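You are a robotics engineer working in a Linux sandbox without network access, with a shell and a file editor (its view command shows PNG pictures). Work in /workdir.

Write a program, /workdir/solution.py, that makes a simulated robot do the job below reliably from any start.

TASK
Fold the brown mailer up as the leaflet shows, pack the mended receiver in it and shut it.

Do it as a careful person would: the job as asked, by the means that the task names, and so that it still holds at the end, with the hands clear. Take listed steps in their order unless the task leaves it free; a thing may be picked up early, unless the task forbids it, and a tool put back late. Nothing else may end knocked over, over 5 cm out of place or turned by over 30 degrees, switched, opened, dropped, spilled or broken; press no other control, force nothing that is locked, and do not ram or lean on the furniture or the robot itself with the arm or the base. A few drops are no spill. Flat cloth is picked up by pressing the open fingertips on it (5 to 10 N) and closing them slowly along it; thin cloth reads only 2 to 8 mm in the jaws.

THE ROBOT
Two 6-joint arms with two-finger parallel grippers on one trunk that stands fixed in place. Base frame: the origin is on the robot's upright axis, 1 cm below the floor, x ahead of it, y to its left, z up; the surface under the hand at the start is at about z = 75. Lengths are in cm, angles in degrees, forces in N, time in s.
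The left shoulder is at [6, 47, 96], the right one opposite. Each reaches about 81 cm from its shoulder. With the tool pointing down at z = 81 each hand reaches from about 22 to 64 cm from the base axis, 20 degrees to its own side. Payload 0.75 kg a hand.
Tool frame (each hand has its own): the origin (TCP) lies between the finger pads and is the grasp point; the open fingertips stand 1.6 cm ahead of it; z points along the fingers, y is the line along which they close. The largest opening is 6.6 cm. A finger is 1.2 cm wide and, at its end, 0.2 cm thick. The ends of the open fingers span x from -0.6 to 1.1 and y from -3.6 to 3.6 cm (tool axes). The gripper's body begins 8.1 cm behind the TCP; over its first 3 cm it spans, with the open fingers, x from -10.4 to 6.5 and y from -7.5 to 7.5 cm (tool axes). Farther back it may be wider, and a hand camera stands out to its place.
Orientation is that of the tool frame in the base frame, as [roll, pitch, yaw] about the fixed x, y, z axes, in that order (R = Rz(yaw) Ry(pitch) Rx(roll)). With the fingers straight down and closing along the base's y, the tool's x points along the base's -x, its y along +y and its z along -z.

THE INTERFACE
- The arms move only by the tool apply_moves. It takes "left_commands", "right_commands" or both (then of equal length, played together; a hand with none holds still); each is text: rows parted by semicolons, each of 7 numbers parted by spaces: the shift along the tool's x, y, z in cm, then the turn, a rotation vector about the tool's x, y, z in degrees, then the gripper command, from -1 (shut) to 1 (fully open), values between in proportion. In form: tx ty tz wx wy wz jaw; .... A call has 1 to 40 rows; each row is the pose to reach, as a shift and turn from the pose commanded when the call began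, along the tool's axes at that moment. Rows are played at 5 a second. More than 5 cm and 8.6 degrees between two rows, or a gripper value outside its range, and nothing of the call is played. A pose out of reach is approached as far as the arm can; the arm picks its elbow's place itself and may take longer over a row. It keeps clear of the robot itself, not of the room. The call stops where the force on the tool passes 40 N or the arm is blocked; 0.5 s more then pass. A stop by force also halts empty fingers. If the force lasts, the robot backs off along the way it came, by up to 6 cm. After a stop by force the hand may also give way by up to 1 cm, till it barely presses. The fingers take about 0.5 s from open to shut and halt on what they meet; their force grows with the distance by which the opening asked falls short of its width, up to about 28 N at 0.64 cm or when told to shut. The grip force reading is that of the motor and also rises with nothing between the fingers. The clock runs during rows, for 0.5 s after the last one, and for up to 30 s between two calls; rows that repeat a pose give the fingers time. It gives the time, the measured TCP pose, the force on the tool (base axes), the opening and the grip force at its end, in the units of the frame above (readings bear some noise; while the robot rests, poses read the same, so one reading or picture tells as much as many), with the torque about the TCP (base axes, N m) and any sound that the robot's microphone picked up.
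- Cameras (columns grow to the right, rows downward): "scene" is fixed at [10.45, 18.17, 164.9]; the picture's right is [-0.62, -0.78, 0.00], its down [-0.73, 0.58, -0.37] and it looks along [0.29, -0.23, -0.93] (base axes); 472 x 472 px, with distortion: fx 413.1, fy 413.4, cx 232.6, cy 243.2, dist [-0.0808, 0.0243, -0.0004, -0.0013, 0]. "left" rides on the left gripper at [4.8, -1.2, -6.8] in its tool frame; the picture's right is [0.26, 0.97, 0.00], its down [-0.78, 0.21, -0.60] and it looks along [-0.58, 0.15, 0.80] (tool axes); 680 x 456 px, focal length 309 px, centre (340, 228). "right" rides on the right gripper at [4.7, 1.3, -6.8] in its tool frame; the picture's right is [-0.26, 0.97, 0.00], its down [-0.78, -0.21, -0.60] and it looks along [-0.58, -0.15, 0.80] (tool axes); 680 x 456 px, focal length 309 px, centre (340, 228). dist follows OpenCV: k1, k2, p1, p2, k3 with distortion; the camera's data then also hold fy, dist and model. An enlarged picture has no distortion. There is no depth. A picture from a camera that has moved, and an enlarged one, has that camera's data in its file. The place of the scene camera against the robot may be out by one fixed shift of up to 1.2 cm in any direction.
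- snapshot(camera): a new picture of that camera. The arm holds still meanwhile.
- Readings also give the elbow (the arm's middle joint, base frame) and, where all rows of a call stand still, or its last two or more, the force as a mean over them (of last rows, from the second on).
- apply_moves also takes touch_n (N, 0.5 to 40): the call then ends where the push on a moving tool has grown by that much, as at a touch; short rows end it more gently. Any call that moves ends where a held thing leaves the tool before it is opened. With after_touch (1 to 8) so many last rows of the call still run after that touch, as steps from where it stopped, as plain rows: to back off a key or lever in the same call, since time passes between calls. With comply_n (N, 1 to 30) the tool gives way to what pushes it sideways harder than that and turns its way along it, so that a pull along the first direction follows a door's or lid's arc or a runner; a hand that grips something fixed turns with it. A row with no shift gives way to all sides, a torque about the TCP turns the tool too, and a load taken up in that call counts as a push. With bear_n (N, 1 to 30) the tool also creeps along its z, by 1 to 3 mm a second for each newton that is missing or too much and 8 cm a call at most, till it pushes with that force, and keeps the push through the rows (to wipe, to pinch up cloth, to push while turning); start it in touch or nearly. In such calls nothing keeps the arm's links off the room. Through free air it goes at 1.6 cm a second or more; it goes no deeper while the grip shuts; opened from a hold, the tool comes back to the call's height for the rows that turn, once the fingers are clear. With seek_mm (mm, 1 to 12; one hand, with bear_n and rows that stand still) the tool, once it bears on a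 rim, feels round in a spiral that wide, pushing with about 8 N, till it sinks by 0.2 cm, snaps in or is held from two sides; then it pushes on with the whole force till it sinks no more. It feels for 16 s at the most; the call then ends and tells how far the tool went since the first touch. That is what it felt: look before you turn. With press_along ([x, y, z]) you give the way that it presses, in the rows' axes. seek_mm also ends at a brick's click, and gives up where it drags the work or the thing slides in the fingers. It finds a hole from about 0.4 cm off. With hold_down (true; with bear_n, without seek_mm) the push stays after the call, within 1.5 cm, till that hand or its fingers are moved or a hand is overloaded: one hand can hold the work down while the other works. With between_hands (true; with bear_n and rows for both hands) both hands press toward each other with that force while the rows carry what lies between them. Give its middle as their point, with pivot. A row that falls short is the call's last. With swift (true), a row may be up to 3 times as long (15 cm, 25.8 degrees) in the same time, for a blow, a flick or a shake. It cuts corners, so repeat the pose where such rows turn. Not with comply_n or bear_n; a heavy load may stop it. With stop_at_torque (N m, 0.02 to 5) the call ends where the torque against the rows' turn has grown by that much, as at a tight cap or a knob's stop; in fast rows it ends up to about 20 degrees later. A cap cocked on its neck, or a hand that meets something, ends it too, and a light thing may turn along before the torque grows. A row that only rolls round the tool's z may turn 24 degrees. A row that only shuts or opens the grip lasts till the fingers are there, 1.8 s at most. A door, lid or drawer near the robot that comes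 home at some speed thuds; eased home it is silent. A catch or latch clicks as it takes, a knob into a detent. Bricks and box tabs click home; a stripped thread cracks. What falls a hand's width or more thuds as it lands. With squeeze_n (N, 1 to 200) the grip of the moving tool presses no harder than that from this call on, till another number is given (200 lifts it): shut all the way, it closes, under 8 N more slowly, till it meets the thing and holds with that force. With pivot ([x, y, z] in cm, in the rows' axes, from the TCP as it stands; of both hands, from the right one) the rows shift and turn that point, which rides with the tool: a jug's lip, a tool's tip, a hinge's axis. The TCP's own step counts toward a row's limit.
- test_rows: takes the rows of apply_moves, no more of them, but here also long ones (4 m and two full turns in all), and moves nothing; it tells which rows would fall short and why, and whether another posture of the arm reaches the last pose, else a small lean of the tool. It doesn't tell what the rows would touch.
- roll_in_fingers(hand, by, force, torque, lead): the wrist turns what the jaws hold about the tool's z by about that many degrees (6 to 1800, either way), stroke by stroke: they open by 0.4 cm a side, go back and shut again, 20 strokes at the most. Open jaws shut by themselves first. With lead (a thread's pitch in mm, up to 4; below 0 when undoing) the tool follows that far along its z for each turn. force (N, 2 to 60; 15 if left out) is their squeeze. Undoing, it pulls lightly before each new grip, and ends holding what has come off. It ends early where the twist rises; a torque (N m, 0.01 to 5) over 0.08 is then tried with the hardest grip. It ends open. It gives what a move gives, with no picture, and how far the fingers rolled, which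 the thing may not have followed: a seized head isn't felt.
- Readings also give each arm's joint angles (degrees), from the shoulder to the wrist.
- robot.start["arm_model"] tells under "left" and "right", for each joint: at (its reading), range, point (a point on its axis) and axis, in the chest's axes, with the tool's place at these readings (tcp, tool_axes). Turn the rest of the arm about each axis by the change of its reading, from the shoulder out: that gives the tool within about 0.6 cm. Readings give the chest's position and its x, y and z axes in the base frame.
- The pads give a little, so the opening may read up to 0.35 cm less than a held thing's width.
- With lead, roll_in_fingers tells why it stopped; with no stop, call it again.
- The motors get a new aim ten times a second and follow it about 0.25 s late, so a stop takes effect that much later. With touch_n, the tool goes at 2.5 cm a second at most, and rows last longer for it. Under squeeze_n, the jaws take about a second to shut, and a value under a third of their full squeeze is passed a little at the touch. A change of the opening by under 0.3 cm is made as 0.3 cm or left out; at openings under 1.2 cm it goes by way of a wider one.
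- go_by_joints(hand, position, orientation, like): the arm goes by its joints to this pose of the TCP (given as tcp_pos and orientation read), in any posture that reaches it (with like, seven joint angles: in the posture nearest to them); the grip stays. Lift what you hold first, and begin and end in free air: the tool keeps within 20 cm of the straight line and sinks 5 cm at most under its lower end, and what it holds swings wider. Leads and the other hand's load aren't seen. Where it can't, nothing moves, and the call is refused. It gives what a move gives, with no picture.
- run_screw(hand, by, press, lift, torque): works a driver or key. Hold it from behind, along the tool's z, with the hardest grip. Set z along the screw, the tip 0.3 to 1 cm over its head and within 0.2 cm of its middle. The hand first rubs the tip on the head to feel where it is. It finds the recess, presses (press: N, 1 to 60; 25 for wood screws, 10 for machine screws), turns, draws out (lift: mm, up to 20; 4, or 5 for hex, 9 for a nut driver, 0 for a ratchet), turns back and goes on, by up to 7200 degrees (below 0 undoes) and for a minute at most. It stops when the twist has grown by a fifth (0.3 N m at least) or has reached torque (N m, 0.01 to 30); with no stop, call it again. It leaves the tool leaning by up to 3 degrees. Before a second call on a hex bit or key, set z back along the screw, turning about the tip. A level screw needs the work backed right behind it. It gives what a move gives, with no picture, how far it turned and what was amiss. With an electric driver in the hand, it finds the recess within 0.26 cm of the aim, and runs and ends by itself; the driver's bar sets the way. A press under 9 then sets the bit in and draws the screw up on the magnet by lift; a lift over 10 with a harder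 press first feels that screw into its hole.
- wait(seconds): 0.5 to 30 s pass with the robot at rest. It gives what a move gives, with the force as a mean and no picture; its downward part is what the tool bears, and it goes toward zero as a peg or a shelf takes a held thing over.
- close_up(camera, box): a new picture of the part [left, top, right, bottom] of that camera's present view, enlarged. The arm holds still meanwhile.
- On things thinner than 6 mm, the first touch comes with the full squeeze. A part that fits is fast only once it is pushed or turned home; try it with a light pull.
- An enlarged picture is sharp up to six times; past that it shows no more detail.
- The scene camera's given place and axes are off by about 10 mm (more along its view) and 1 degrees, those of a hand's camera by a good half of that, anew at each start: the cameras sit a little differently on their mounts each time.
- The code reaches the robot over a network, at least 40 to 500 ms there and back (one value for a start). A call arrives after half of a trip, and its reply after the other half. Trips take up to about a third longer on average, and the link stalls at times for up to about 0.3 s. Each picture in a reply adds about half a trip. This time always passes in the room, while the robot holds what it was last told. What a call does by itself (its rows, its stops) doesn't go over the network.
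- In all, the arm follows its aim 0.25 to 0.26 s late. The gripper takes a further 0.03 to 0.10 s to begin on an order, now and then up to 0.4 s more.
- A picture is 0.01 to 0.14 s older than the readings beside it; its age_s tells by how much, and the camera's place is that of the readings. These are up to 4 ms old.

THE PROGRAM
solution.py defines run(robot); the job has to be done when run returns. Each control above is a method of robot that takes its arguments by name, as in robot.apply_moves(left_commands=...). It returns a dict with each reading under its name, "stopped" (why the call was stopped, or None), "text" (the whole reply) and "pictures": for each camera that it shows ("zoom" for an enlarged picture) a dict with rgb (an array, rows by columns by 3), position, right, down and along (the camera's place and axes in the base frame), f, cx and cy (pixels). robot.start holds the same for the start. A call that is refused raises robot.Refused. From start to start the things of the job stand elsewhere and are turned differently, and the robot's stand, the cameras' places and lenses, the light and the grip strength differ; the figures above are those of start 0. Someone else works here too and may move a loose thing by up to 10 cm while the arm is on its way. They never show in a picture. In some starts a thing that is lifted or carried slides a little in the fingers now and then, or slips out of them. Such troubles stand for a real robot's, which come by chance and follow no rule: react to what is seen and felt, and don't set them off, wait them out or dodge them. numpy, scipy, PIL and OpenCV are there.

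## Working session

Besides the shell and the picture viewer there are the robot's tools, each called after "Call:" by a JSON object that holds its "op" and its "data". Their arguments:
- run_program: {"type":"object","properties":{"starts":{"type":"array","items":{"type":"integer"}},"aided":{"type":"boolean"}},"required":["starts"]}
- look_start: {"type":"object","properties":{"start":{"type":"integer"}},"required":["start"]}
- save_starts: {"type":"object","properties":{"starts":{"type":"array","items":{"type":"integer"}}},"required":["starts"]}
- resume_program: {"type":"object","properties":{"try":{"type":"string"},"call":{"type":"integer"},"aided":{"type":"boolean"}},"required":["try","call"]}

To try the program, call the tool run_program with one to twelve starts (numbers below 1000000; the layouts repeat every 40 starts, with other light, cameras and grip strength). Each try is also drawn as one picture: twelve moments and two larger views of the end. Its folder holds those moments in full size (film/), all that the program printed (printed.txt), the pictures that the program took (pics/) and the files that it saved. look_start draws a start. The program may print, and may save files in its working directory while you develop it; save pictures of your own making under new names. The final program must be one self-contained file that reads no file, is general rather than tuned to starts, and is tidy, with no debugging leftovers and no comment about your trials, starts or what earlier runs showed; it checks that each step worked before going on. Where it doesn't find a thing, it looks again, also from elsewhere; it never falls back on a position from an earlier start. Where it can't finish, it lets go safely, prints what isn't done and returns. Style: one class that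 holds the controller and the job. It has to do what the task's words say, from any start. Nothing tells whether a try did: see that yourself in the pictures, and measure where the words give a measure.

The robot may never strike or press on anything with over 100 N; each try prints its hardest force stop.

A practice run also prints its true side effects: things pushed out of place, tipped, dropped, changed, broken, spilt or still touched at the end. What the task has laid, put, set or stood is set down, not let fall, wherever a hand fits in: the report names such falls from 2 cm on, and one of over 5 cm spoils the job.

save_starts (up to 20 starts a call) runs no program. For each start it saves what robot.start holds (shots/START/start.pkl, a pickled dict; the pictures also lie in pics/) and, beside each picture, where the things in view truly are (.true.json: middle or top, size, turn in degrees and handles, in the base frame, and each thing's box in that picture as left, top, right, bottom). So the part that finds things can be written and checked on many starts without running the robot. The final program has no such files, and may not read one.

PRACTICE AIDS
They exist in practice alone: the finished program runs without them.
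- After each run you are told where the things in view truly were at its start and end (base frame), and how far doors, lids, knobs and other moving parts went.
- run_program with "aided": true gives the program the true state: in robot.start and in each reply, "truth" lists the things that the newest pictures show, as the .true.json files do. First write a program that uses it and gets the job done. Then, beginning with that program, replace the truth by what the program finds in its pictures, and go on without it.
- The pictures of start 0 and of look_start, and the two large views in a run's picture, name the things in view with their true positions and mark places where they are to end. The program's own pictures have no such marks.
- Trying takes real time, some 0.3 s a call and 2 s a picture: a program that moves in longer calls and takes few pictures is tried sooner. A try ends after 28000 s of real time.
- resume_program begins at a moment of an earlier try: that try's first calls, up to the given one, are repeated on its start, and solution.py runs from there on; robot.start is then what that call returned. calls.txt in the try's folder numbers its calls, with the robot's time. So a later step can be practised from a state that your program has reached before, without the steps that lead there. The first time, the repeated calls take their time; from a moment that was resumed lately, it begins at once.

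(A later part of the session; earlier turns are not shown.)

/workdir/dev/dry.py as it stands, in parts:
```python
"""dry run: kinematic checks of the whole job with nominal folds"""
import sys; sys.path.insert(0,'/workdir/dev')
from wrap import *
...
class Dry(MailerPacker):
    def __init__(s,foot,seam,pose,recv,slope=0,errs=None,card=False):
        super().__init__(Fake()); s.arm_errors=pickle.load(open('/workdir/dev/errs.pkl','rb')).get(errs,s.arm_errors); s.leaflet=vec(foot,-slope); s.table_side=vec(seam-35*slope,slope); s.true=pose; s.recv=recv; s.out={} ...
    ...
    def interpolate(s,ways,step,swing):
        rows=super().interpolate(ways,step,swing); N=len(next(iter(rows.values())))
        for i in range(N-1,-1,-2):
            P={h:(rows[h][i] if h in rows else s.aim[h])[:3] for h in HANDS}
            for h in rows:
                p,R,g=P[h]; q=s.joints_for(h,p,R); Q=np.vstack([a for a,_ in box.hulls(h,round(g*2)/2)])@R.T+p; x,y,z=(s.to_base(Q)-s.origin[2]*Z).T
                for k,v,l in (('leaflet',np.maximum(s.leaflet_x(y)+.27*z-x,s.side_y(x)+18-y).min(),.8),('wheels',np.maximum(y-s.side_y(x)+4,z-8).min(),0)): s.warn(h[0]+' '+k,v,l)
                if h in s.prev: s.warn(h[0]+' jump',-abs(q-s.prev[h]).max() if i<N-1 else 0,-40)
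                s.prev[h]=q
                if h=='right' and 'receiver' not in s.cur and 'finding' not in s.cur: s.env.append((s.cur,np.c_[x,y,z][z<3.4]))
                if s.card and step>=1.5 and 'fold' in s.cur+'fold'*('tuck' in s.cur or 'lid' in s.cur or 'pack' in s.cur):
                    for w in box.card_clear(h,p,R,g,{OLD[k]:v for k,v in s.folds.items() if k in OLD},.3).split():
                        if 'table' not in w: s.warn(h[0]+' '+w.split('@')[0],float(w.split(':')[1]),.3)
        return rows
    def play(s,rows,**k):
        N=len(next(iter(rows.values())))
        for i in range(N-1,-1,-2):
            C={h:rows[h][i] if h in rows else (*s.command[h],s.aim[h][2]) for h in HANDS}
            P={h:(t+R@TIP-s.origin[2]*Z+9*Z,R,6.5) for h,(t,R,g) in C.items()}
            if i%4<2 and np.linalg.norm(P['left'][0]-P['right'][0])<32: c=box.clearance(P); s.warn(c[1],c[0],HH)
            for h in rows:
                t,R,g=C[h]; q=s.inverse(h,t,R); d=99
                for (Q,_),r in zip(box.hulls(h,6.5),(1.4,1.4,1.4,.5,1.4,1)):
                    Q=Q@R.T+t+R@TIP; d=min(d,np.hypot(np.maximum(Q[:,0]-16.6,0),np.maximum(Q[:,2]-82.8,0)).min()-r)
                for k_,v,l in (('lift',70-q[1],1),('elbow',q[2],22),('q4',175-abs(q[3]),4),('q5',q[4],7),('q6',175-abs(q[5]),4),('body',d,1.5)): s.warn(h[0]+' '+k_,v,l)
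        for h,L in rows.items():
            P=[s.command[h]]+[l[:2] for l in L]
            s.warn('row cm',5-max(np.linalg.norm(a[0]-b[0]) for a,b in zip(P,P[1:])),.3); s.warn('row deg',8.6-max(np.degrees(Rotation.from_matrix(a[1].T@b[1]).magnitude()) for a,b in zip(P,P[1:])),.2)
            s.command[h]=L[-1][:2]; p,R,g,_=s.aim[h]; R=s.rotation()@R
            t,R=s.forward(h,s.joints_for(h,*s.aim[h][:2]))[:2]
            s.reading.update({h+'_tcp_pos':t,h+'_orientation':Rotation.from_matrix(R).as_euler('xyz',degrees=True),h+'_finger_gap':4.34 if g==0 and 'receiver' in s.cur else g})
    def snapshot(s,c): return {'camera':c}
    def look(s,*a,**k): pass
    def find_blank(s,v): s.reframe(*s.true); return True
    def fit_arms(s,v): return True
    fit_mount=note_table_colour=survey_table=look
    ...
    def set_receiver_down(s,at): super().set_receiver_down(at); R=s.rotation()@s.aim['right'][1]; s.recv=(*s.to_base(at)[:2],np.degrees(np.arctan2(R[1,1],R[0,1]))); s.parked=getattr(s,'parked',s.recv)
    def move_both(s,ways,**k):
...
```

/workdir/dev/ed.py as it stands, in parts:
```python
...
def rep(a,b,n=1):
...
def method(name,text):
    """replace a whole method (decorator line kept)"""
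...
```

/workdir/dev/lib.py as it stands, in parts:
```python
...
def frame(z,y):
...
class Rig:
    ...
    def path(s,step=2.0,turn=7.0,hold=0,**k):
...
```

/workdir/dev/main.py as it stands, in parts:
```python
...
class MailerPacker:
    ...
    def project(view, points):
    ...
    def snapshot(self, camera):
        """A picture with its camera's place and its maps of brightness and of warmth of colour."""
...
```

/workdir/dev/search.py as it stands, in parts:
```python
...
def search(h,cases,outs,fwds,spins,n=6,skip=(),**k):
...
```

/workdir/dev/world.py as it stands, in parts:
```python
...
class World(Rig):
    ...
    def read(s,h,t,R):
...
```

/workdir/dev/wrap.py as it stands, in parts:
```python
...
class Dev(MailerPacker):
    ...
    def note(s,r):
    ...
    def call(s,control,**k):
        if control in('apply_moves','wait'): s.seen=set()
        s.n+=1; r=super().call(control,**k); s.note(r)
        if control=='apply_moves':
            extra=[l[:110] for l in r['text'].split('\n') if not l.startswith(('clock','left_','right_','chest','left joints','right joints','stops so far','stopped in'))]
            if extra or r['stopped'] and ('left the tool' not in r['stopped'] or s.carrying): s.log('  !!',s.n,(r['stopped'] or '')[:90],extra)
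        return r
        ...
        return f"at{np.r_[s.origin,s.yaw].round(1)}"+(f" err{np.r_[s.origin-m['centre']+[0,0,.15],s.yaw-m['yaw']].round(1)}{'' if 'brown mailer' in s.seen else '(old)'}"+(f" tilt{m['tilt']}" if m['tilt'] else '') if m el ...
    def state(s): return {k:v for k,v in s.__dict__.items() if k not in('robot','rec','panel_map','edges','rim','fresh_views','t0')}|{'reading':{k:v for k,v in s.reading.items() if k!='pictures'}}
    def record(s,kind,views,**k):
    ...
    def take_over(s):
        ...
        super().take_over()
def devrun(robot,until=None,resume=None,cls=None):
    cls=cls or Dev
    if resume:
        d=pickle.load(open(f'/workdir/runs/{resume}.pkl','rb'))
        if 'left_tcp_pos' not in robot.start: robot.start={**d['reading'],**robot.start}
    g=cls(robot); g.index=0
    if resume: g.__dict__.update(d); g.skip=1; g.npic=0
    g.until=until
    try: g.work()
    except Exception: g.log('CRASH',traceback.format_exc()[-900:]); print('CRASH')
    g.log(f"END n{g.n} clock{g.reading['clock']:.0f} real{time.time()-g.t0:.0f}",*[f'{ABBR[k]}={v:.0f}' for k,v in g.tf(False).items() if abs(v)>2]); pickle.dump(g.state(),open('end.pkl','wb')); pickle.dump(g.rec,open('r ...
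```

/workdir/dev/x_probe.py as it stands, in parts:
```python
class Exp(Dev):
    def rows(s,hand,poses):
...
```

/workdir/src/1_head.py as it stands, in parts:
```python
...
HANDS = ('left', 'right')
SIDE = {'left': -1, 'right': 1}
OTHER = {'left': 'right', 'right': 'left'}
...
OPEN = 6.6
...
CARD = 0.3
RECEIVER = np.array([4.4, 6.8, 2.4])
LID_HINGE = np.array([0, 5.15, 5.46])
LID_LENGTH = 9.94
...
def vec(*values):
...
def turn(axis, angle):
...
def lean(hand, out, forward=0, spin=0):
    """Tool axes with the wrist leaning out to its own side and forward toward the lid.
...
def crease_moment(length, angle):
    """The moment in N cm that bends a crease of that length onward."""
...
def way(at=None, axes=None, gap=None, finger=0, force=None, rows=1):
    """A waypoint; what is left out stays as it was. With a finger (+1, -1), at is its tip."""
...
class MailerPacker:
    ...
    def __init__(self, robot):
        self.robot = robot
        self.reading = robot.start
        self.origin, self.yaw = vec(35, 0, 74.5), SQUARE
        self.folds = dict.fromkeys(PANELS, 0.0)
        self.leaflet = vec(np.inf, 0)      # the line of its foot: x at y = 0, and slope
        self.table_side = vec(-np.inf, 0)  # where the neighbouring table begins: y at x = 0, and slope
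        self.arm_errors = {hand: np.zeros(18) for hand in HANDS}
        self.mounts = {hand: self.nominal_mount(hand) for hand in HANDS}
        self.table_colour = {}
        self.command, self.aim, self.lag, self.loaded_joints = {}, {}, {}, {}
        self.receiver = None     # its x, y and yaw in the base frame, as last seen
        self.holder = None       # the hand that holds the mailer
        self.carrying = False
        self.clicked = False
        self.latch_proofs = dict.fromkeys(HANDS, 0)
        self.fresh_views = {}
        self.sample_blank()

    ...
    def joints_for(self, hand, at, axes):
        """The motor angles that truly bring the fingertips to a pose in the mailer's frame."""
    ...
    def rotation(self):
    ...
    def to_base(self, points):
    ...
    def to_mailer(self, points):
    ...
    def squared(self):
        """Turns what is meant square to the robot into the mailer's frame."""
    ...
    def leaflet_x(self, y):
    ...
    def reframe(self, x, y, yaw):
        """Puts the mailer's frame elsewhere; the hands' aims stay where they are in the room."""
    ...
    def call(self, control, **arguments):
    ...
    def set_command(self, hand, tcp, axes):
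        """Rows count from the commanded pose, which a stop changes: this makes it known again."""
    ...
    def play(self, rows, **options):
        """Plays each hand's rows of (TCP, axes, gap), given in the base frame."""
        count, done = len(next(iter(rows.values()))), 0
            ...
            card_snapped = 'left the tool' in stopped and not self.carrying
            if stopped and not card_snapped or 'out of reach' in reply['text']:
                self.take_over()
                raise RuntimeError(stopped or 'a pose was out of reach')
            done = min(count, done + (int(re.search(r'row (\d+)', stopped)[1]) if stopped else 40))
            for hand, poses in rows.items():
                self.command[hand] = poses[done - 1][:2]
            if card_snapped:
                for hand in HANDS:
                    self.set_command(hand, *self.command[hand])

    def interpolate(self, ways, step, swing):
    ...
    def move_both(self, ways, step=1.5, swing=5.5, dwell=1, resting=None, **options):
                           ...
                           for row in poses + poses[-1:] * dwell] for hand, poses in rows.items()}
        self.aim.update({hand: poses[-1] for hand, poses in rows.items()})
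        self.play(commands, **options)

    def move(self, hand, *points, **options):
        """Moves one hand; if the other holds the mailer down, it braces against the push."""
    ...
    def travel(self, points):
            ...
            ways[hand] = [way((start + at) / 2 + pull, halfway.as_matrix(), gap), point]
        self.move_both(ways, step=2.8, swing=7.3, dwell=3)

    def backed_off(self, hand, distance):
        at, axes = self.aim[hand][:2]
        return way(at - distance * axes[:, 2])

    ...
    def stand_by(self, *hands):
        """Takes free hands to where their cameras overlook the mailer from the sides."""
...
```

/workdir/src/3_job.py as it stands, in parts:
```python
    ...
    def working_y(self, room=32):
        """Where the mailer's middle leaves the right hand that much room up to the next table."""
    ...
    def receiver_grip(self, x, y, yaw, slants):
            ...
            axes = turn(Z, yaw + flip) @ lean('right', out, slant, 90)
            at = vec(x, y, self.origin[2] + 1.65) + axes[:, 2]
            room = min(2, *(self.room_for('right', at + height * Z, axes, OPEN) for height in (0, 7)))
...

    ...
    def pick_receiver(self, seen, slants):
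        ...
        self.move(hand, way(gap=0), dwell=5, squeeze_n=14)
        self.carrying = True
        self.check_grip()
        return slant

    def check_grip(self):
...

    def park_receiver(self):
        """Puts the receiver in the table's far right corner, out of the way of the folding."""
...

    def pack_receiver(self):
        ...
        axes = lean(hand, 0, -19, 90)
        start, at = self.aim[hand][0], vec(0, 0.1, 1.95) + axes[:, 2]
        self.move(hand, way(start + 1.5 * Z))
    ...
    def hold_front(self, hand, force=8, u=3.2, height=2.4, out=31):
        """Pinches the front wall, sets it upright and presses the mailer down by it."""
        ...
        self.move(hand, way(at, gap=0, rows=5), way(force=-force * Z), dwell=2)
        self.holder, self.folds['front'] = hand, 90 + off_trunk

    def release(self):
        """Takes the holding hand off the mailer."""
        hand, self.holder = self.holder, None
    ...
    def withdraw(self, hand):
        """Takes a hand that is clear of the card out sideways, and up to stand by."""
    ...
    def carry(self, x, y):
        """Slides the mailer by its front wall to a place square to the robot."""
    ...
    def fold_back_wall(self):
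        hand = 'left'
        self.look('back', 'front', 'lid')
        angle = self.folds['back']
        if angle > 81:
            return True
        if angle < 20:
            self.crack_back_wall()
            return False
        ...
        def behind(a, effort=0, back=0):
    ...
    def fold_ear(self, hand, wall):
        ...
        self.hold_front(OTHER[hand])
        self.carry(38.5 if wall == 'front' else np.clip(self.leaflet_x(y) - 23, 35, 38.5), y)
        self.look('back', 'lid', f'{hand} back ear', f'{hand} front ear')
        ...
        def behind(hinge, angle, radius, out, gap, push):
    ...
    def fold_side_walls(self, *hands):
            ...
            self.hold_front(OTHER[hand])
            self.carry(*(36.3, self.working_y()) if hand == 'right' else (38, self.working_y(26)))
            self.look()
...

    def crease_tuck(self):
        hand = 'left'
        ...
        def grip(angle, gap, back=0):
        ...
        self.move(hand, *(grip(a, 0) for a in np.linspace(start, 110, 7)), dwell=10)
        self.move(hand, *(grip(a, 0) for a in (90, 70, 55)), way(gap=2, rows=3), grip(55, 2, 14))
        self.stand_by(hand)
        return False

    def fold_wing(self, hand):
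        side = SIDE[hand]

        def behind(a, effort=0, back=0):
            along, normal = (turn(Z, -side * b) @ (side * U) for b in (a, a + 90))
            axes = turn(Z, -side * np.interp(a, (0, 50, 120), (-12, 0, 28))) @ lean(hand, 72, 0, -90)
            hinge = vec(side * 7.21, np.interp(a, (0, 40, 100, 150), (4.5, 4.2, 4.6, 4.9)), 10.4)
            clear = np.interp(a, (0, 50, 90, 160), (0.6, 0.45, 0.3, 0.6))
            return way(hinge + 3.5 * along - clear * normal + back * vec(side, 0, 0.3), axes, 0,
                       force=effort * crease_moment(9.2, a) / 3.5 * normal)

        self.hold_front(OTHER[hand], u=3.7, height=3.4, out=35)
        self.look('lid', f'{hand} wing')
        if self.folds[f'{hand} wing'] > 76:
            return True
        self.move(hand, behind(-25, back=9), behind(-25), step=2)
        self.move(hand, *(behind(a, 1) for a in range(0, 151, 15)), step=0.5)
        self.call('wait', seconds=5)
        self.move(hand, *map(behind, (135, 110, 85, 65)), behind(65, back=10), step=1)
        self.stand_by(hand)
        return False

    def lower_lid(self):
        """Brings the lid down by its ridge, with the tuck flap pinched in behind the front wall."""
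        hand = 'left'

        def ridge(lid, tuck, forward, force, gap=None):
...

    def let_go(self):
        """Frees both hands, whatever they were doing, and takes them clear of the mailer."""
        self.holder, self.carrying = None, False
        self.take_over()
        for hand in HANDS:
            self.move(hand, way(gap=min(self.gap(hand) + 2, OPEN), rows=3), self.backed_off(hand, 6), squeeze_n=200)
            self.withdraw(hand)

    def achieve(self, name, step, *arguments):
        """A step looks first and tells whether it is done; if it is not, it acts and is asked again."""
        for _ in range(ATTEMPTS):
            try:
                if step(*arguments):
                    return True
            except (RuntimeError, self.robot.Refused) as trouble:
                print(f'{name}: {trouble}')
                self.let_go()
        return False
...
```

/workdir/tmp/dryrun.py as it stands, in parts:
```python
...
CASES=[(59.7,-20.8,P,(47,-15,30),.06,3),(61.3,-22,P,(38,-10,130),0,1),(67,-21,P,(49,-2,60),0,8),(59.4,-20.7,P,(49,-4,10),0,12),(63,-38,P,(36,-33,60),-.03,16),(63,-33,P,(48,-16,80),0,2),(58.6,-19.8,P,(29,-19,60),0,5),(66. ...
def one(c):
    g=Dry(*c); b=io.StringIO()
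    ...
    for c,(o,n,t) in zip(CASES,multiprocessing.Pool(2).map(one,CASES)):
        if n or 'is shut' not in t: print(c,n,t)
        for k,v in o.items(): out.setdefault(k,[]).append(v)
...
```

```bash
cd /workdir && cat > tmp/e.py <<'E'
import sys; sys.path.insert(0,'/workdir/dev')
from ed import *
rep('''        """Plays each hand's rows of (TCP, axes, gap), given in the base frame."""''','''        """Plays each hand's rows of (TCP, axes, gap) in the base frame; tells a row that fell short."""''')
rep('''            if stopped and not card_snapped or 'out of reach' in reply['text']:
                self.take_over()
                raise RuntimeError(stopped or 'a pose was out of reach')
            done = min(count, done + (int(re.search(r'row (\\d+)', stopped)[1]) if stopped else 40))
            for hand, poses in rows.items():
                self.command[hand] = poses[done - 1][:2]
            if card_snapped:
                for hand in HANDS:
                    self.set_command(hand, *self.command[hand])
''','''            if stopped and not card_snapped:
                self.take_over()
                raise RuntimeError(stopped)
            cut = re.search(r'row (\\d+)', stopped) or re.search(r'out of reach.*?row (\\d+)', reply['text'])
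            done = min(count, done + (int(cut[1]) if cut else 40))
            self.command.update({hand: poses[done - 1][:2] for hand, poses in rows.items()})
            if card_snapped:
                for hand in HANDS:
                    self.set_command(hand, *self.command[hand])
            elif cut:
                self.adrift.update(dict.fromkeys(rows, True))
                return done
        return None
''')
rep('''        self.aim.update({hand: poses[-1] for hand, poses in rows.items()})
        self.play(commands, **options)
''','''        short = self.play(commands, **options)
        self.aim.update({hand: poses[:short][-1] for hand, poses in rows.items()})
        if short:
            raise RuntimeError('a pose was out of reach')
''')
rep('''        self.move_both(ways, step=2.8, swing=7.3, dwell=3)
''','''        self.move_both(ways, step=2.8, swing=7.3, dwell=3)
        for hand in points:
            if self.adrift[hand]:
                self.set_command(hand, *self.command[hand])
''')
rep("        self.command, self.aim, self.lag, self.loaded_joints = {}, {}, {}, {}\n","        self.command, self.aim, self.lag, self.loaded_joints = {}, {}, {}, {}\n        self.adrift = {}         # whether a hand's commanded pose is only roughly known\n")
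rep("        self.carrying = False\n        self.clicked","        self.carrying = False    # whether the right hand holds the receiver\n        self.clicked")
rep("        self.reading = robot.start\n","        self.troubles = (RuntimeError, robot.Refused)\n        self.reading = robot.start\n")
rep("except (RuntimeError, self.robot.Refused) as","except self.troubles as",2)
method('let_go','''
    def let_go(self):
        """Frees both hands, whatever they were doing, and takes them clear of the mailer."""
        hands = sorted(HANDS, key=lambda hand: hand == self.holder)
        self.holder = None
        with contextlib.suppress(*self.troubles):
            self.move_both({hand: [way(force=0)] for hand in hands})
            if self.carrying:
                self.put_receiver_back()
        self.carrying = False
        for hand in hands:
            with contextlib.suppress(*self.troubles):
                gap = min(self.gap(hand) + 2, OPEN) if self.gap(hand) > CARD / 3 else 0
                self.move(hand, way(gap=gap, force=0, rows=3), self.backed_off(hand, 6), squeeze_n=200)
            with contextlib.suppress(*self.troubles):
                self.withdraw(hand)
''')
rep('''    def park_receiver(self):''','''    def put_receiver_back(self):
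        """Sets the receiver down where it was picked up."""
        self.check_grip()
        start, axes, *_ = self.aim['right']
        at = self.to_mailer(vec(*self.receiver[:2], self.origin[2] + GRIP_HEIGHT)) + axes[:, 2]
        if np.hypot(*start[:2]) < 14:
            self.move('right', way(vec(*start[:2], 9)), way(vec(17, -3, 9)))
        self.move('right', way(at + 1.5 * Z))
        self.set_receiver_down(at)

    def park_receiver(self):''')
rep("self.origin[2] + 1.65)","self.origin[2] + GRIP_HEIGHT)")
rep("vec(0, 0.1, 1.95)","vec(0, 0.1, CARD + GRIP_HEIGHT)")
rep("LID_HINGE = np","GRIP_HEIGHT = 1.65\nLID_HINGE = np")
rep("        self.carrying = True\n","        self.receiver, self.carrying = seen, True\n")
rep('''        self.holder, self.folds['front'] = hand, 90 + off_trunk
''','''        self.holder, self.folds['front'] = hand, 90 + off_trunk
        if self.gap(hand) < CARD / 3:
            raise RuntimeError('the front wall is not in the fingers')
''')
rep('''        hand = 'left'
        self.hold_front('right')
        self.look('lid', 'tuck')
        lid, start = self.folds['lid'], self.folds['tuck']
        if start > 35:
            return True
''','''        hand = 'left'
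        self.look('lid', 'tuck')
        lid, start = self.folds['lid'], self.folds['tuck']
        if start > 35:
            return True
        self.hold_box(OTHER[hand])
''')
rep('''grip(55, 2, 14))
        self.stand_by(hand)
''','''grip(55, 2, 14))
        self.stand_by(hand)
        self.release()
''')
rep('''        self.hold_front(OTHER[hand], u=3.7, height=3.4, out=35)
        self.look('lid', f'{hand} wing')
        if self.folds[f'{hand} wing'] > 76:
            return True
''','''        self.look('lid', f'{hand} wing')
        if self.folds[f'{hand} wing'] > 76:
            return True
        self.hold_box(OTHER[hand])
''')
rep('''behind(65, back=10), step=1)
        self.stand_by(hand)
''','''behind(65, back=10), step=1)
        self.stand_by(hand)
        self.release()
''')
rep('''    def crease_tuck(self):''','''    def hold_box(self, hand):
        """Holds the walled box clear of the wings' sweep, where the other hand can work on the lid."""
        self.hold_front(hand, u=3.7, height=3.4, out=35)
        self.carry(38, self.working_y(26))

    def crease_tuck(self):''')
E
python3 tmp/e.py; python3 - <<'E'
s=open('/workdir/dev/wrap.py').read()
s=s.replace("resume=None,cls=None)","resume=None,cls=None,index=None)").replace("    g.until=until\n","    g.until=until; g.index=index or g.index; g.adrift=dict.fromkeys(HANDS,False)|g.adrift\n").replace("not in('robot',","not in('robot','troubles',")
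open('/workdir/dev/wrap.py','w').write(s)
s=open('/workdir/dev/dry.py').read()
s=s.replace("HH=2.5","HH=.5").replace("+9*Z,R,6.5) for h","+9*Z,R,g) for h").replace("'receiver' in s.cur else g}","'receiver' in s.cur else max(g,.2)}")
s=s.replace("    def look(s,*a,**k): pass\n","    def look(s,*a,**k):\n        if abs(s.yaw+90)<.1: s.reframe(s.origin[0]-.4,s.origin[1],-90+s.dyaw)\n").replace("errs=None,card=False):","errs=None,dyaw=0,card=False):\n        s.dyaw=dyaw")
open('/workdir/dev/dry.py','w').write(s)
s=open('/workdir/dryall').read()
s=s.replace("def one(c):","CASES=[(*c,(-4,4)[i%2]) for i,c in enumerate(CASES)]\ndef one(c):")
open('/workdir/dryall','w').write(s)
E
./dryall
```

```text
(59.7, -20.8, (32, 10, -80), (47, -15, 30), 0.06, 3, -4) {} putting the receiver aside: the receiver is not in the fingers
The hands could not be taken clear: the receiver is not in the fingers
Not done: putting the receiver aside, laying the mailer out, folding the front wall, folding the back wall, folding the left back ear, folding the left front ear, folding the right front ear, folding the right back ear, folding the right side wall, folding the left side wall, packing the receiver, creasing the tuck flap, folding the left wing, folding the right wing, shutting the lid

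(61.3, -22, (32, 10, -80), (38, -10, 130), 0, 1, 4) {} putting the receiver aside: the receiver is not in the fingers
The hands could not be taken clear: the receiver is not in the fingers
Not done: putting the receiver aside, laying the mailer out, folding the front wall, folding the back wall, folding the left back ear, folding the left front ear, folding the right front ear, folding the right back ear, folding the right side wall, folding the left side wall, packing the receiver, creasing the tuck flap, folding the left wing, folding the right wing, shutting the lid

(67, -21, (32, 10, -80), (49, -2, 60), 0, 8, -4) {} putting the receiver aside: the receiver is not in the fingers
The hands could not be taken clear: the receiver is not in the fingers
Not done: putting the receiver aside, laying the mailer out, folding the front wall, folding the back wall, folding the left back ear, folding the left front ear, folding the right front ear, folding the right back ear, folding the right side wall, folding the left side wall, packing the receiver, creasing the tuck flap, folding the left wing, folding the right wing, shutting the lid

(59.4, -20.7, (32, 10, -80), (49, -4, 10), 0, 12, 4) {} putting the receiver aside: the receiver is not in the fingers
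The hands could not be taken clear: the receiver is not in the fingers
Not done: putting the receiver aside, laying the mailer out, folding the front wall, folding the back wall, folding the left back ear, folding the left front ear, folding the right front ear, folding the right back ear, folding the right side wall, folding the left side wall, packing the receiver, creasing the tuck flap, folding the left wing, folding the right wing, shutting the lid

(63, -38, (32, 10, -80), (36, -33, 60), -0.03, 16, -4) {} putting the receiver aside: the receiver is not in the fingers
The hands could not be taken clear: the receiver is not in the fingers
Not done: putting the receiver aside, laying the mailer out, folding the front wall, folding the back wall, folding the left back ear, folding the left front ear, folding the right front ear, folding the right back ear, folding the right side wall, folding the left side wall, packing the receiver, creasing the tuck flap, folding the left wing, folding the right wing, shutting the lid

(63, -33, (32, 10, -80), (48, -16, 80), 0, 2, 4) {} putting the receiver aside: the receiver is not in the fingers
The hands could not be taken clear: the receiver is not in the fingers
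Not done: putting the receiver aside, laying the mailer out, folding the front wall, folding the back wall, folding the left back ear, folding the left front ear, folding the right front ear, folding the right back ear, folding the right side wall, folding the left side wall, packing the receiver, creasing the tuck flap, folding the left wing, folding the right wing, shutting the lid

(58.6, -19.8, (32, 10, -80), (29, -19, 60), 0, 5, -4) {} putting the receiver aside: the receiver is not in the fingers
The hands could not be taken clear: the receiver is not in the fingers
Not done: putting the receiver aside, laying the mailer out, folding the front wall, folding the back wall, folding the left back ear, folding the left front ear, folding the right front ear, folding the right back ear, folding the right side wall, folding the left side wall, packing the receiver, creasing the tuck flap, folding the left wing, folding the right wing, shutting the lid

(66.5, -25, (32, 10, -80), (57, -18, 30), -0.09, 20, 4) {} putting the receiver aside: the receiver is not in the fingers
The hands could not be taken clear: the receiver is not in the fingers
Not done: putting the receiver aside, laying the mailer out, folding the front wall, folding the back wall, folding the left back ear, folding the left front ear, folding the right front ear, folding the right back ear, folding the right side wall, folding the left side wall, packing the receiver, creasing the tuck flap, folding the left wing, folding the right wing, shutting the lid

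(67.8, -29.5, (32, 10, -80), (52, -8, 30), 0.11, 33, -4) {} putting the receiver aside: the receiver is not in the fingers
The hands could not be taken clear: the receiver is not in the fingers
Not done: putting the receiver aside, laying the mailer out, folding the front wall, folding the back wall, folding the left back ear, folding the left front ear, folding the right front ear, folding the right back ear, folding the right side wall, folding the left side wall, packing the receiver, creasing the tuck flap, folding the left wing, folding the right wing, shutting the lid

(59, -19.8, (32, 10, -80), (45, -10, 130), 0.08, 33, 4) {} putting the receiver aside: the receiver is not in the fingers
The hands could not be taken clear: the receiver is not in the fingers
Not done: putting the receiver aside, laying the mailer out, folding the front wall, folding the back wall, folding the left back ear, folding the left front ear, folding the right front ear, folding the right back ear, folding the right side wall, folding the left side wall, packing the receiver, creasing the tuck flap, folding the left wing, folding the right wing, shutting the lid

(59, -19.8, (32, 10, -80), (32, -17, 100), -0.05, 20, -4) {} putting the receiver aside: the receiver is not in the fingers
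The hands could not be taken clear: the receiver is not in the fingers
Not done: putting the receiver aside, laying the mailer out, folding the front wall, folding the back wall, folding the left back ear, folding the left front ear, folding the right front ear, folding the right back ear, folding the right side wall, folding the left side wall, packing the receiver, creasing the tuck flap, folding the left wing, folding the right wing, shutting the lid

receiver aside pick_receiver r wheels -0.6
```

```bash
cd /workdir && python3 - <<'E'
s=open('/workdir/dev/dry.py').read()
s=s.replace("        return rows\n","        s.ends={h:r[-1] for h,r in rows.items()}\n        return rows\n").replace("p,R,g,_=s.aim[h]; R=s.rotation()@R","g=s.ends[h][2]").replace("s.joints_for(h,*s.aim[h][:2]))[:2]","s.joints_for(h,*s.ends[h][:2]))[:2]")
open('/workdir/dev/dry.py','w').write(s)
E
sed -i 's/print(c,n,t)/print(c,n,t[:60].strip())/' dryall; ./dryall
```

```text
(61.3, -22, (32, 10, -80), (38, -10, 130), 0, 1, 4) {'folding the right back ear': 0.4} The receiver is packed and the mailer is shut.
(67, -21, (32, 10, -80), (49, -2, 60), 0, 8, -4) {} Not done: laying the mailer out, folding the front wall, fol
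(66.5, -25, (32, 10, -80), (57, -18, 30), -0.09, 20, 4) {} Not done: laying the mailer out, folding the front wall, fol
(67.8, -29.5, (32, 10, -80), (52, -8, 30), 0.11, 33, -4) {} Not done: laying the mailer out, folding the front wall, fol
back wall carry l body 0.7
back wall crack_back_wall r body 1.2
back wall fold_back_wall l body 1.3
back wall hold_down r body 1.2
back wall hold_front r body 1.4
back wall release l body 1.2
front wall bend_front_wall l body 0.9
front wall crack_front_wall dummy/dummy -0.6
left back ear hold_front r body 0.9
left back ear sweep_ear l leaflet 0.2
left front ear sweep_ear l body 0.6
left side wall latch_side_wall dummy/rail 0.2
mailer out lay_out_blank r body 0.1
receiver aside pick_receiver r wheels -0.6
right side wall erect_back_wall r lift -0.2
right side wall latch_side_wall dummy/rail -0.1
right wing fold_wing r q4 1.9
```

```bash
cd /workdir && cat > tmp/e.py <<'E'
import sys; sys.path.insert(0,'/workdir/dev')
from ed import *
rep("self.carry(38.5 if wall == 'front' else np.clip(self.leaflet_x(y) - 23, 35, 38.5), y)","self.carry(39 if wall == 'front' else np.clip(self.leaflet_x(y) - 23.5, 35, 36.4), y)")
rep("(36.3, self.working_y())","(35.7, self.working_y())")
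rep("axes = turn(Z, -side * np.interp(a, (0, 50, 120), (-12, 0, 28))) @ lean(hand, 72, 0, -90)","axes = self.squared() @ turn(Z, -side * np.interp(a, (0, 50, 120), (-12, 0, 27))) @ lean(hand, 72, 0, -90)")
E
python3 tmp/e.py; sed -i 's/(-4,4)\[/(-3.5,3.5)[/' dryall; ./dryall; cat > dev/x_wing.py <<'E'
class Exp(Dev):
    def move(s,hand,*points,**o):
        if len(points)==11:
            for i,p in enumerate(points[:8]):
                super().move(hand,p,dwell=0,**o)
                if i in(2,4,6): s.call('close_up',camera='scene',box=s.box())
            points=points[8:]
        super().move(hand,*points,**o)
    def box(s):
        c=s.project(s.snapshot('scene'),s.to_base(vec(7,3,9))[None])[0]; return [int(v) for v in np.r_[c-45,c+45]]
E
./build dev "resume='100_start20/step12',index=14,until=15,cls=Exp" dev/x_wing.py
```

```text
back wall carry l body 0.7
back wall crack_back_wall r body 1.2
back wall hold_down r body 1.2
back wall hold_front r body 1.5
back wall release l body 1.2
front wall bend_front_wall l body 0.9
front wall crack_front_wall dummy/dummy -1.6; dummy/f- 0.2; dummy/rail -0.3; dummy/f+ 0.3
left back ear hold_front r body 1.0
left front ear sweep_ear l body 1.2
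left side wall latch_side_wall dummy/rail 0.2
mailer out lay_out_blank r body 0.1
receiver pack_receiver r body 1.1
receiver aside pick_receiver r wheels -0.6
right front ear sweep_ear r body 1.0
right side wall latch_side_wall dummy/rail -0.1
```

Call:
{"op": "resume_program", "data": {"try": "100_start20", "call": 305, "aided": true}}

```text
start 20: the program ran to its end; ended at 1001 s after 84 calls; force stops 1, the hardest at 49 N; side effects: none; picture: runs/105_start20/film.png
truly, at the start (base frame, cm): brown mailer middle [40.0, 8.9, 73.7], turned -82.0 degrees; mended receiver middle [56.8, -17.7, 74.7], turned 123.0 degrees; brown mailer inside top [40.4, 8.9, 73.8], turned -82.0 degrees; brown mailer right front ear middle [33.8, -2.3, 73.7], turned to -0.0 degrees (shut 90.0, open 0.0); brown mailer right inner wall middle [42.2, -7.9, 73.7], turned to -0.0 degrees (shut 90.0, open 0.0); brown mailer right wall top middle [41.8, -5.0, 73.7], turned to -0.0 degrees (shut 90.0, open 0.0); brown mailer left outer wall middle [38.5, 19.8, 73.7], turned to -0.0 degrees (shut 90.0, open 0.0); brown mailer left wall top middle [38.1, 22.7, 73.7], turned to -0.0 degrees (shut 90.0, open 0.0); brown mailer right outer wall middle [41.5, -2.0, 73.7], turned to -0.0 degrees (shut 90.0, open 0.0); brown mailer left inner wall middle [37.7, 25.6, 73.7], turned to -0.0 degrees (shut 90.0, open 0.0); brown mailer left front ear middle [31.0, 18.0, 73.7], turned to -0.0 degrees (shut 90.0, open 0.0); brown mailer left back ear middle [46.2, 20.0, 73.7], turned to 0.0 degrees (shut 90.0, open 0.0); brown mailer front wall middle [32.3, 7.8, 73.7], turned to 0.0 degrees (shut 90.0, open 0.0); brown mailer back wall middle [47.7, 9.9, 73.7], turned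 to -0.0 degrees (shut 90.0, open 0.0); brown mailer right back ear middle [48.9, -0.2, 73.7], turned to 0.0 degrees (shut 90.0, open 0.0); racing wheel middle [34.3, -34.6, 77.1], turned -5.0 degrees
truly, at the end (base frame, cm): brown mailer middle [38.0, 4.0, 73.7], turned -90.0 degrees; mended receiver middle [38.0, 4.0, 75.0], turned 90.0 degrees; brown mailer inside top [38.4, 4.0, 73.8], turned -90.0 degrees; brown mailer right lid wing middle [40.7, -3.2, 83.8], turned to 91.6 degrees (shut 90.0, open 0.0); brown mailer left lid wing middle [40.7, 11.4, 83.8], turned to 84.1 degrees (shut 90.0, open 0.0); brown mailer right wall top middle [38.0, -4.0, 79.0], turned to 88.5 degrees (shut 90.0, open 0.0); brown mailer left wall top middle [38.0, 12.0, 79.0], turned to 85.0 degrees (shut 90.0, open 0.0); brown mailer tuck flap middle [40.3, 4.0, 90.4], turned to 40.2 degrees (shut 90.0, open 0.0); brown mailer right outer wall middle [38.0, -4.4, 76.3], turned to 89.5 degrees (shut 90.0, open 0.0); brown mailer left outer wall middle [38.0, 12.3, 76.3], turned to 89.5 degrees (shut 90.0, open 0.0); brown mailer right inner wall middle [38.0, -3.6, 76.4], turned to 90.7 degrees (shut 90.0, open 0.0); brown mailer right front ear middle [35.1, -4.0, 76.2], turned to 89.4 degrees (shut 90.0, open 0.0); brown mailer left inner wall middle [38.0, 11.6, 76.5], turned to 94.2 degrees (shut 90.0, open 0.0); brown mailer left front ear middle [35.1, 12.0, 76.2], turned to 89.4 degrees (shut 90.0, open 0.0); brown mailer right back ear middle [40.9, -4.0, 76.2], turned to 89.4 degrees (shut 90.0, open 0.0); brown mailer left back ear middle [40.9, 12.0, 76.2], turned to 89.4 degrees (shut 90.0, open 0.0)
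truly, parts that move: brown mailer right front ear turns from 90 (shut) to 0 (open) degrees: -0 at the start, -27.9 to 146 on the way, 89.4 at the end; brown mailer right inner wall turns from 90 (shut) to 0 (open) degrees: -0 at the start, -0 to 108.2 on the way, 90.7 at the end; brown mailer right wall top turns from 90 (shut) to 0 (open) degrees: -0 at the start, -0.4 to 98.2 on the way, 88.5 at the end; brown mailer left outer wall turns from 90 (shut) to 0 (open) degrees: -0 at the start, -0 to 90.5 on the way, 89.5 at the end; brown mailer left wall top turns from 90 (shut) to 0 (open) degrees: -0 at the start, -10.1 to 97.9 on the way, 85 at the end; brown mailer right outer wall turns from 90 (shut) to 0 (open) degrees: -0 at the start, -0 to 90.2 on the way, 89.5 at the end; brown mailer left inner wall turns from 90 (shut) to 0 (open) degrees: -0 at the start, -10.4 to 111.7 on the way, 94.2 at the end; brown mailer left front ear turns from 90 (shut) to 0 (open) degrees: -0 at the start, -27.9 to 154.7 on the way, 89.4 at the end
folding the right wing: a pose was out of reach
folding the right wing: a pose was out of reach
The receiver is packed and the mailer is shut.
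```

```bash
cd /workdir && V=1 ./lg 105/20; ls runs/105_start20/pics | grep -v json | grep zoom | head -12; cat tmp/mont.py
```

```text
#### runs/105_start20
== 14 folding the right wing n305 clock823 real0
 look 306 at[37.5 3.7 73.2 -90.2] err[-.3 -.1 -.3 -.2] LID=5/5 rw=-21/1 0s
  307 release r[9.1 5 17.5]g3.6 LID=8 tk=40 lw=84 lT=85 lI=94 rT=89
  308 withdraw r[6.3 4.8 23.3]g3.6 rI=91
 !! 309 ['right hand out of reach, approached as far as the arm can: row 4 (row 4: joint 5 at its end (1 is at the shoul']
 TROUBLE 309 RuntimeError: a pose was out of reach ['fold_wing', 'hold_box', 'hold_front', 'release', 'withdraw', 'stand_by', 'go_to_viewpoints']
 !! 314 ['right hand out of reach, approached as far as the arm can: row 4 (row 4: joint 5 at its end (1 is at the shoul']
 !! 316 ['right hand out of reach, approached as far as the arm can: row 1 (row 1: joint 5 at its end (1 is at the shoul']
 look 318 at[37.6 3.7 73.2 -89.8] err[-.2 -.1 -.3 .2] LID=6/8 rw=2/1 1s
 look 318 at[37.7 3.7 73.2 -89.8] err[-.1 -.1 -.3 .2] FW=90/90 1s
  320 hold_front l[0 .1 0]g3.3 lw=90
 !! 322 ['right hand out of reach, approached as far as the arm can: row 2 (row 2: joint 5 at its end (1 is at the shoul']
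 TROUBLE 322 RuntimeError: a pose was out of reach ['fold_wing', 'move']
 !! 324 ['right hand out of reach, approached as far as the arm can: row 4 (row 4: joint 5 at its end (1 is at the shoul']
  328 let_go l[.2 -.2 -.1]g2.3 lw=84
 look 333 at[37.6 3.5 73.2 -90.2] err[-.1 -.1 -.3 -.2] LID=7/? rw=2/1 1s
 look 333 at[37.6 3.5 73.2 -90.2] err[-.1 -.1 -.3 -.2] FW=90/? 1s
  335 hold_front l[0 .1 .1]g3.4 lw=88
  339 fold_wing r[-.7 -1 .2]g0.0 LID=19 rw=11
  340 fold_wing r[-.6 -.9 .6]g0.0 LID=24 rw=17
  343 fold_wing r[-.3 -.3 .5]g0.0 rw=24
  344 fold_wing r[-.1 .3 .6]g0.0 rw=27
  347 fold_wing r[.2 .7 .7]g0.0 rw=24
  351 fold_wing r[.8 1.3 .6]g0.0 rw=31
  352 fold_wing r[1.4 1.8 .1]g0.0 rw=43
  354 fold_wing r[-.1 -.1 .1]g0.0 LID=12 rw=23
  356 release l[-.1 -.2 -.1]g3.6 lw=84
 look 360 at[37.1 3.4 73.2 -92.8] err[-.2 0 -.3 .2] LID=10/? rw=23/22 1s
 look 360 at[37.1 3.4 73.2 -93] err[-.2 0 -.3 0] FW=90/? 1s
  362 hold_front l[0 0 -.1]g3.3 lw=89
  368 fold_wing r[-.9 -1.2 .2]g0.0 rw=26
  369 fold_wing r[-.9 -1.2 .2]g0.0 rw=36
  372 fold_wing r[-.4 -.7 .2]g0.0 rw=40
  373 fold_wing r[-.2 -.4 .1]g0.0 rw=50
  376 fold_wing r[-.2 -.4 .2]g0.0 rw=71
  377 fold_wing r[-.2 -.3 .2]g0.0 rw=92
  380 fold_wing r[-.1 -.1 .2]g0.0 rw=108
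  381 fold_wing r[.4 .7 .2]g0.0 LID=4 rw=156
  383 fold_wing r[0 -.1 .1]g0.0 lw=92
  385 release l[.1 -.2 -0]g3.6 LID=8 lw=84 rw=92
 look 389 at[37.8 3.9 73.2 -90] err[-.2 -.1 -.3 0] LID=5/? rw=88/92 1s
END n389 clock1000 real220 FW=90 BW=89 LID=8 tk=40 lfe=89 lbe=89 lw=84 lO=90 lT=85 lI=94 rfe=89 rbe=89 rw=92 rO=90 rT=88 rI=91
393_zoom.png
397_zoom.png
401_zoom.png
423_zoom.png
427_zoom.png
431_zoom.png
import sys,numpy as np,cv2
def mont(files,out,cols=4,w=None,label=True):
    ims=[cv2.imread(f) if isinstance(f,str) else f for f in files]
    if w: ims=[cv2.resize(i,(w,int(i.shape[0]*w/i.shape[1])),interpolation=cv2.INTER_AREA) for i in ims]
    H=max(i.shape[0] for i in ims);W=max(i.shape[1] for i in ims)
    rows=(len(ims)+cols-1)//cols
    M=np.zeros((rows*H,cols*W,3),np.uint8)
    for k,i in enumerate(ims):
        i=i.copy()
        if label and isinstance(files[k],str): cv2.putText(i,files[k].split('/')[-1][:-4],(3,14),0,0.5,(0,255,255),1)
        M[k//cols*H:k//cols*H+i.shape[0],k%cols*W:k%cols*W+i.shape[1]]=i
    cv2.imwrite(out,M)
if __name__=='__main__':
    mont(sys.argv[4:],sys.argv[1],int(sys.argv[2]),int(sys.argv[3]) or None)
```

```bash
cd /workdir && cat > tmp/e.py <<'E'
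import sys; sys.path.insert(0,'/workdir/dev')
from ed import *
method('fold_wing','''
    def fold_wing(self, hand):
        """The fingers' side bears low on the wing's edge, so that its crease yields before the lid's."""
        side = SIDE[hand]

        def behind(a, effort=0, back=0):
            along, normal = (turn(Z, -side * b) @ (side * U) for b in (a, a + 90))
            axes = self.squared() @ turn(Z, -side * np.interp(a, (0, 120), (20, 26))) @ lean(hand, 72, 0, -90)
            hinge = vec(side * 7.21, np.interp(a, (0, 40, 100, 150), (4.6, 4.3, 4.6, 4.9)),
                        np.interp(a, (40, 90), (9.6, 10.4)))
            clear = np.interp(a, (0, 50, 90, 160), (1.1, 0.45, 0.3, 0.6))
            return way(hinge + 3.5 * along - clear * normal + back * vec(side, 0, 0.3), axes, 0,
                       force=effort * crease_moment(9.2, a) / np.interp(a, (30, 60), (4.3, 3.5)) * normal)

        self.look('lid', f'{hand} wing')
        if self.folds[f'{hand} wing'] > 76:
            return True
        self.hold_box(OTHER[hand])
        self.move(hand, behind(-25, back=9), behind(-25), step=2)
        self.move(hand, *(behind(a, 1) for a in range(0, 151, 15)), step=0.5)
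        self.call('wait', seconds=5)
        self.move(hand, *map(behind, (135, 110, 85, 65)), behind(65, back=10), step=1)
        self.stand_by(hand)
        self.release()
        return False
''')
rep('''            self.move_both({hand: [way(force=0)] for hand in hands})
            if self.carrying:
                self.put_receiver_back()
        self.carrying = False
''','''            self.move_both({hand: [way(force=0)] for hand in hands})
        self.take_over()
        if self.carrying:
            with contextlib.suppress(*self.troubles):
                self.put_receiver_back()
        self.carrying = False
''')
s=open('/workdir/dev/wrap.py').read()
s=s.replace("s.n+=1; r=super().call(control,**k); s.note(r)","r=super().call(control,**k); s.n+=1; s.note(r)")
open('/workdir/dev/wrap.py','w').write(s)
E
python3 tmp/e.py; ./dryall wing; ./build dev ""
```

```text
right wing fold_wing:1461 r wheels -0.1
```

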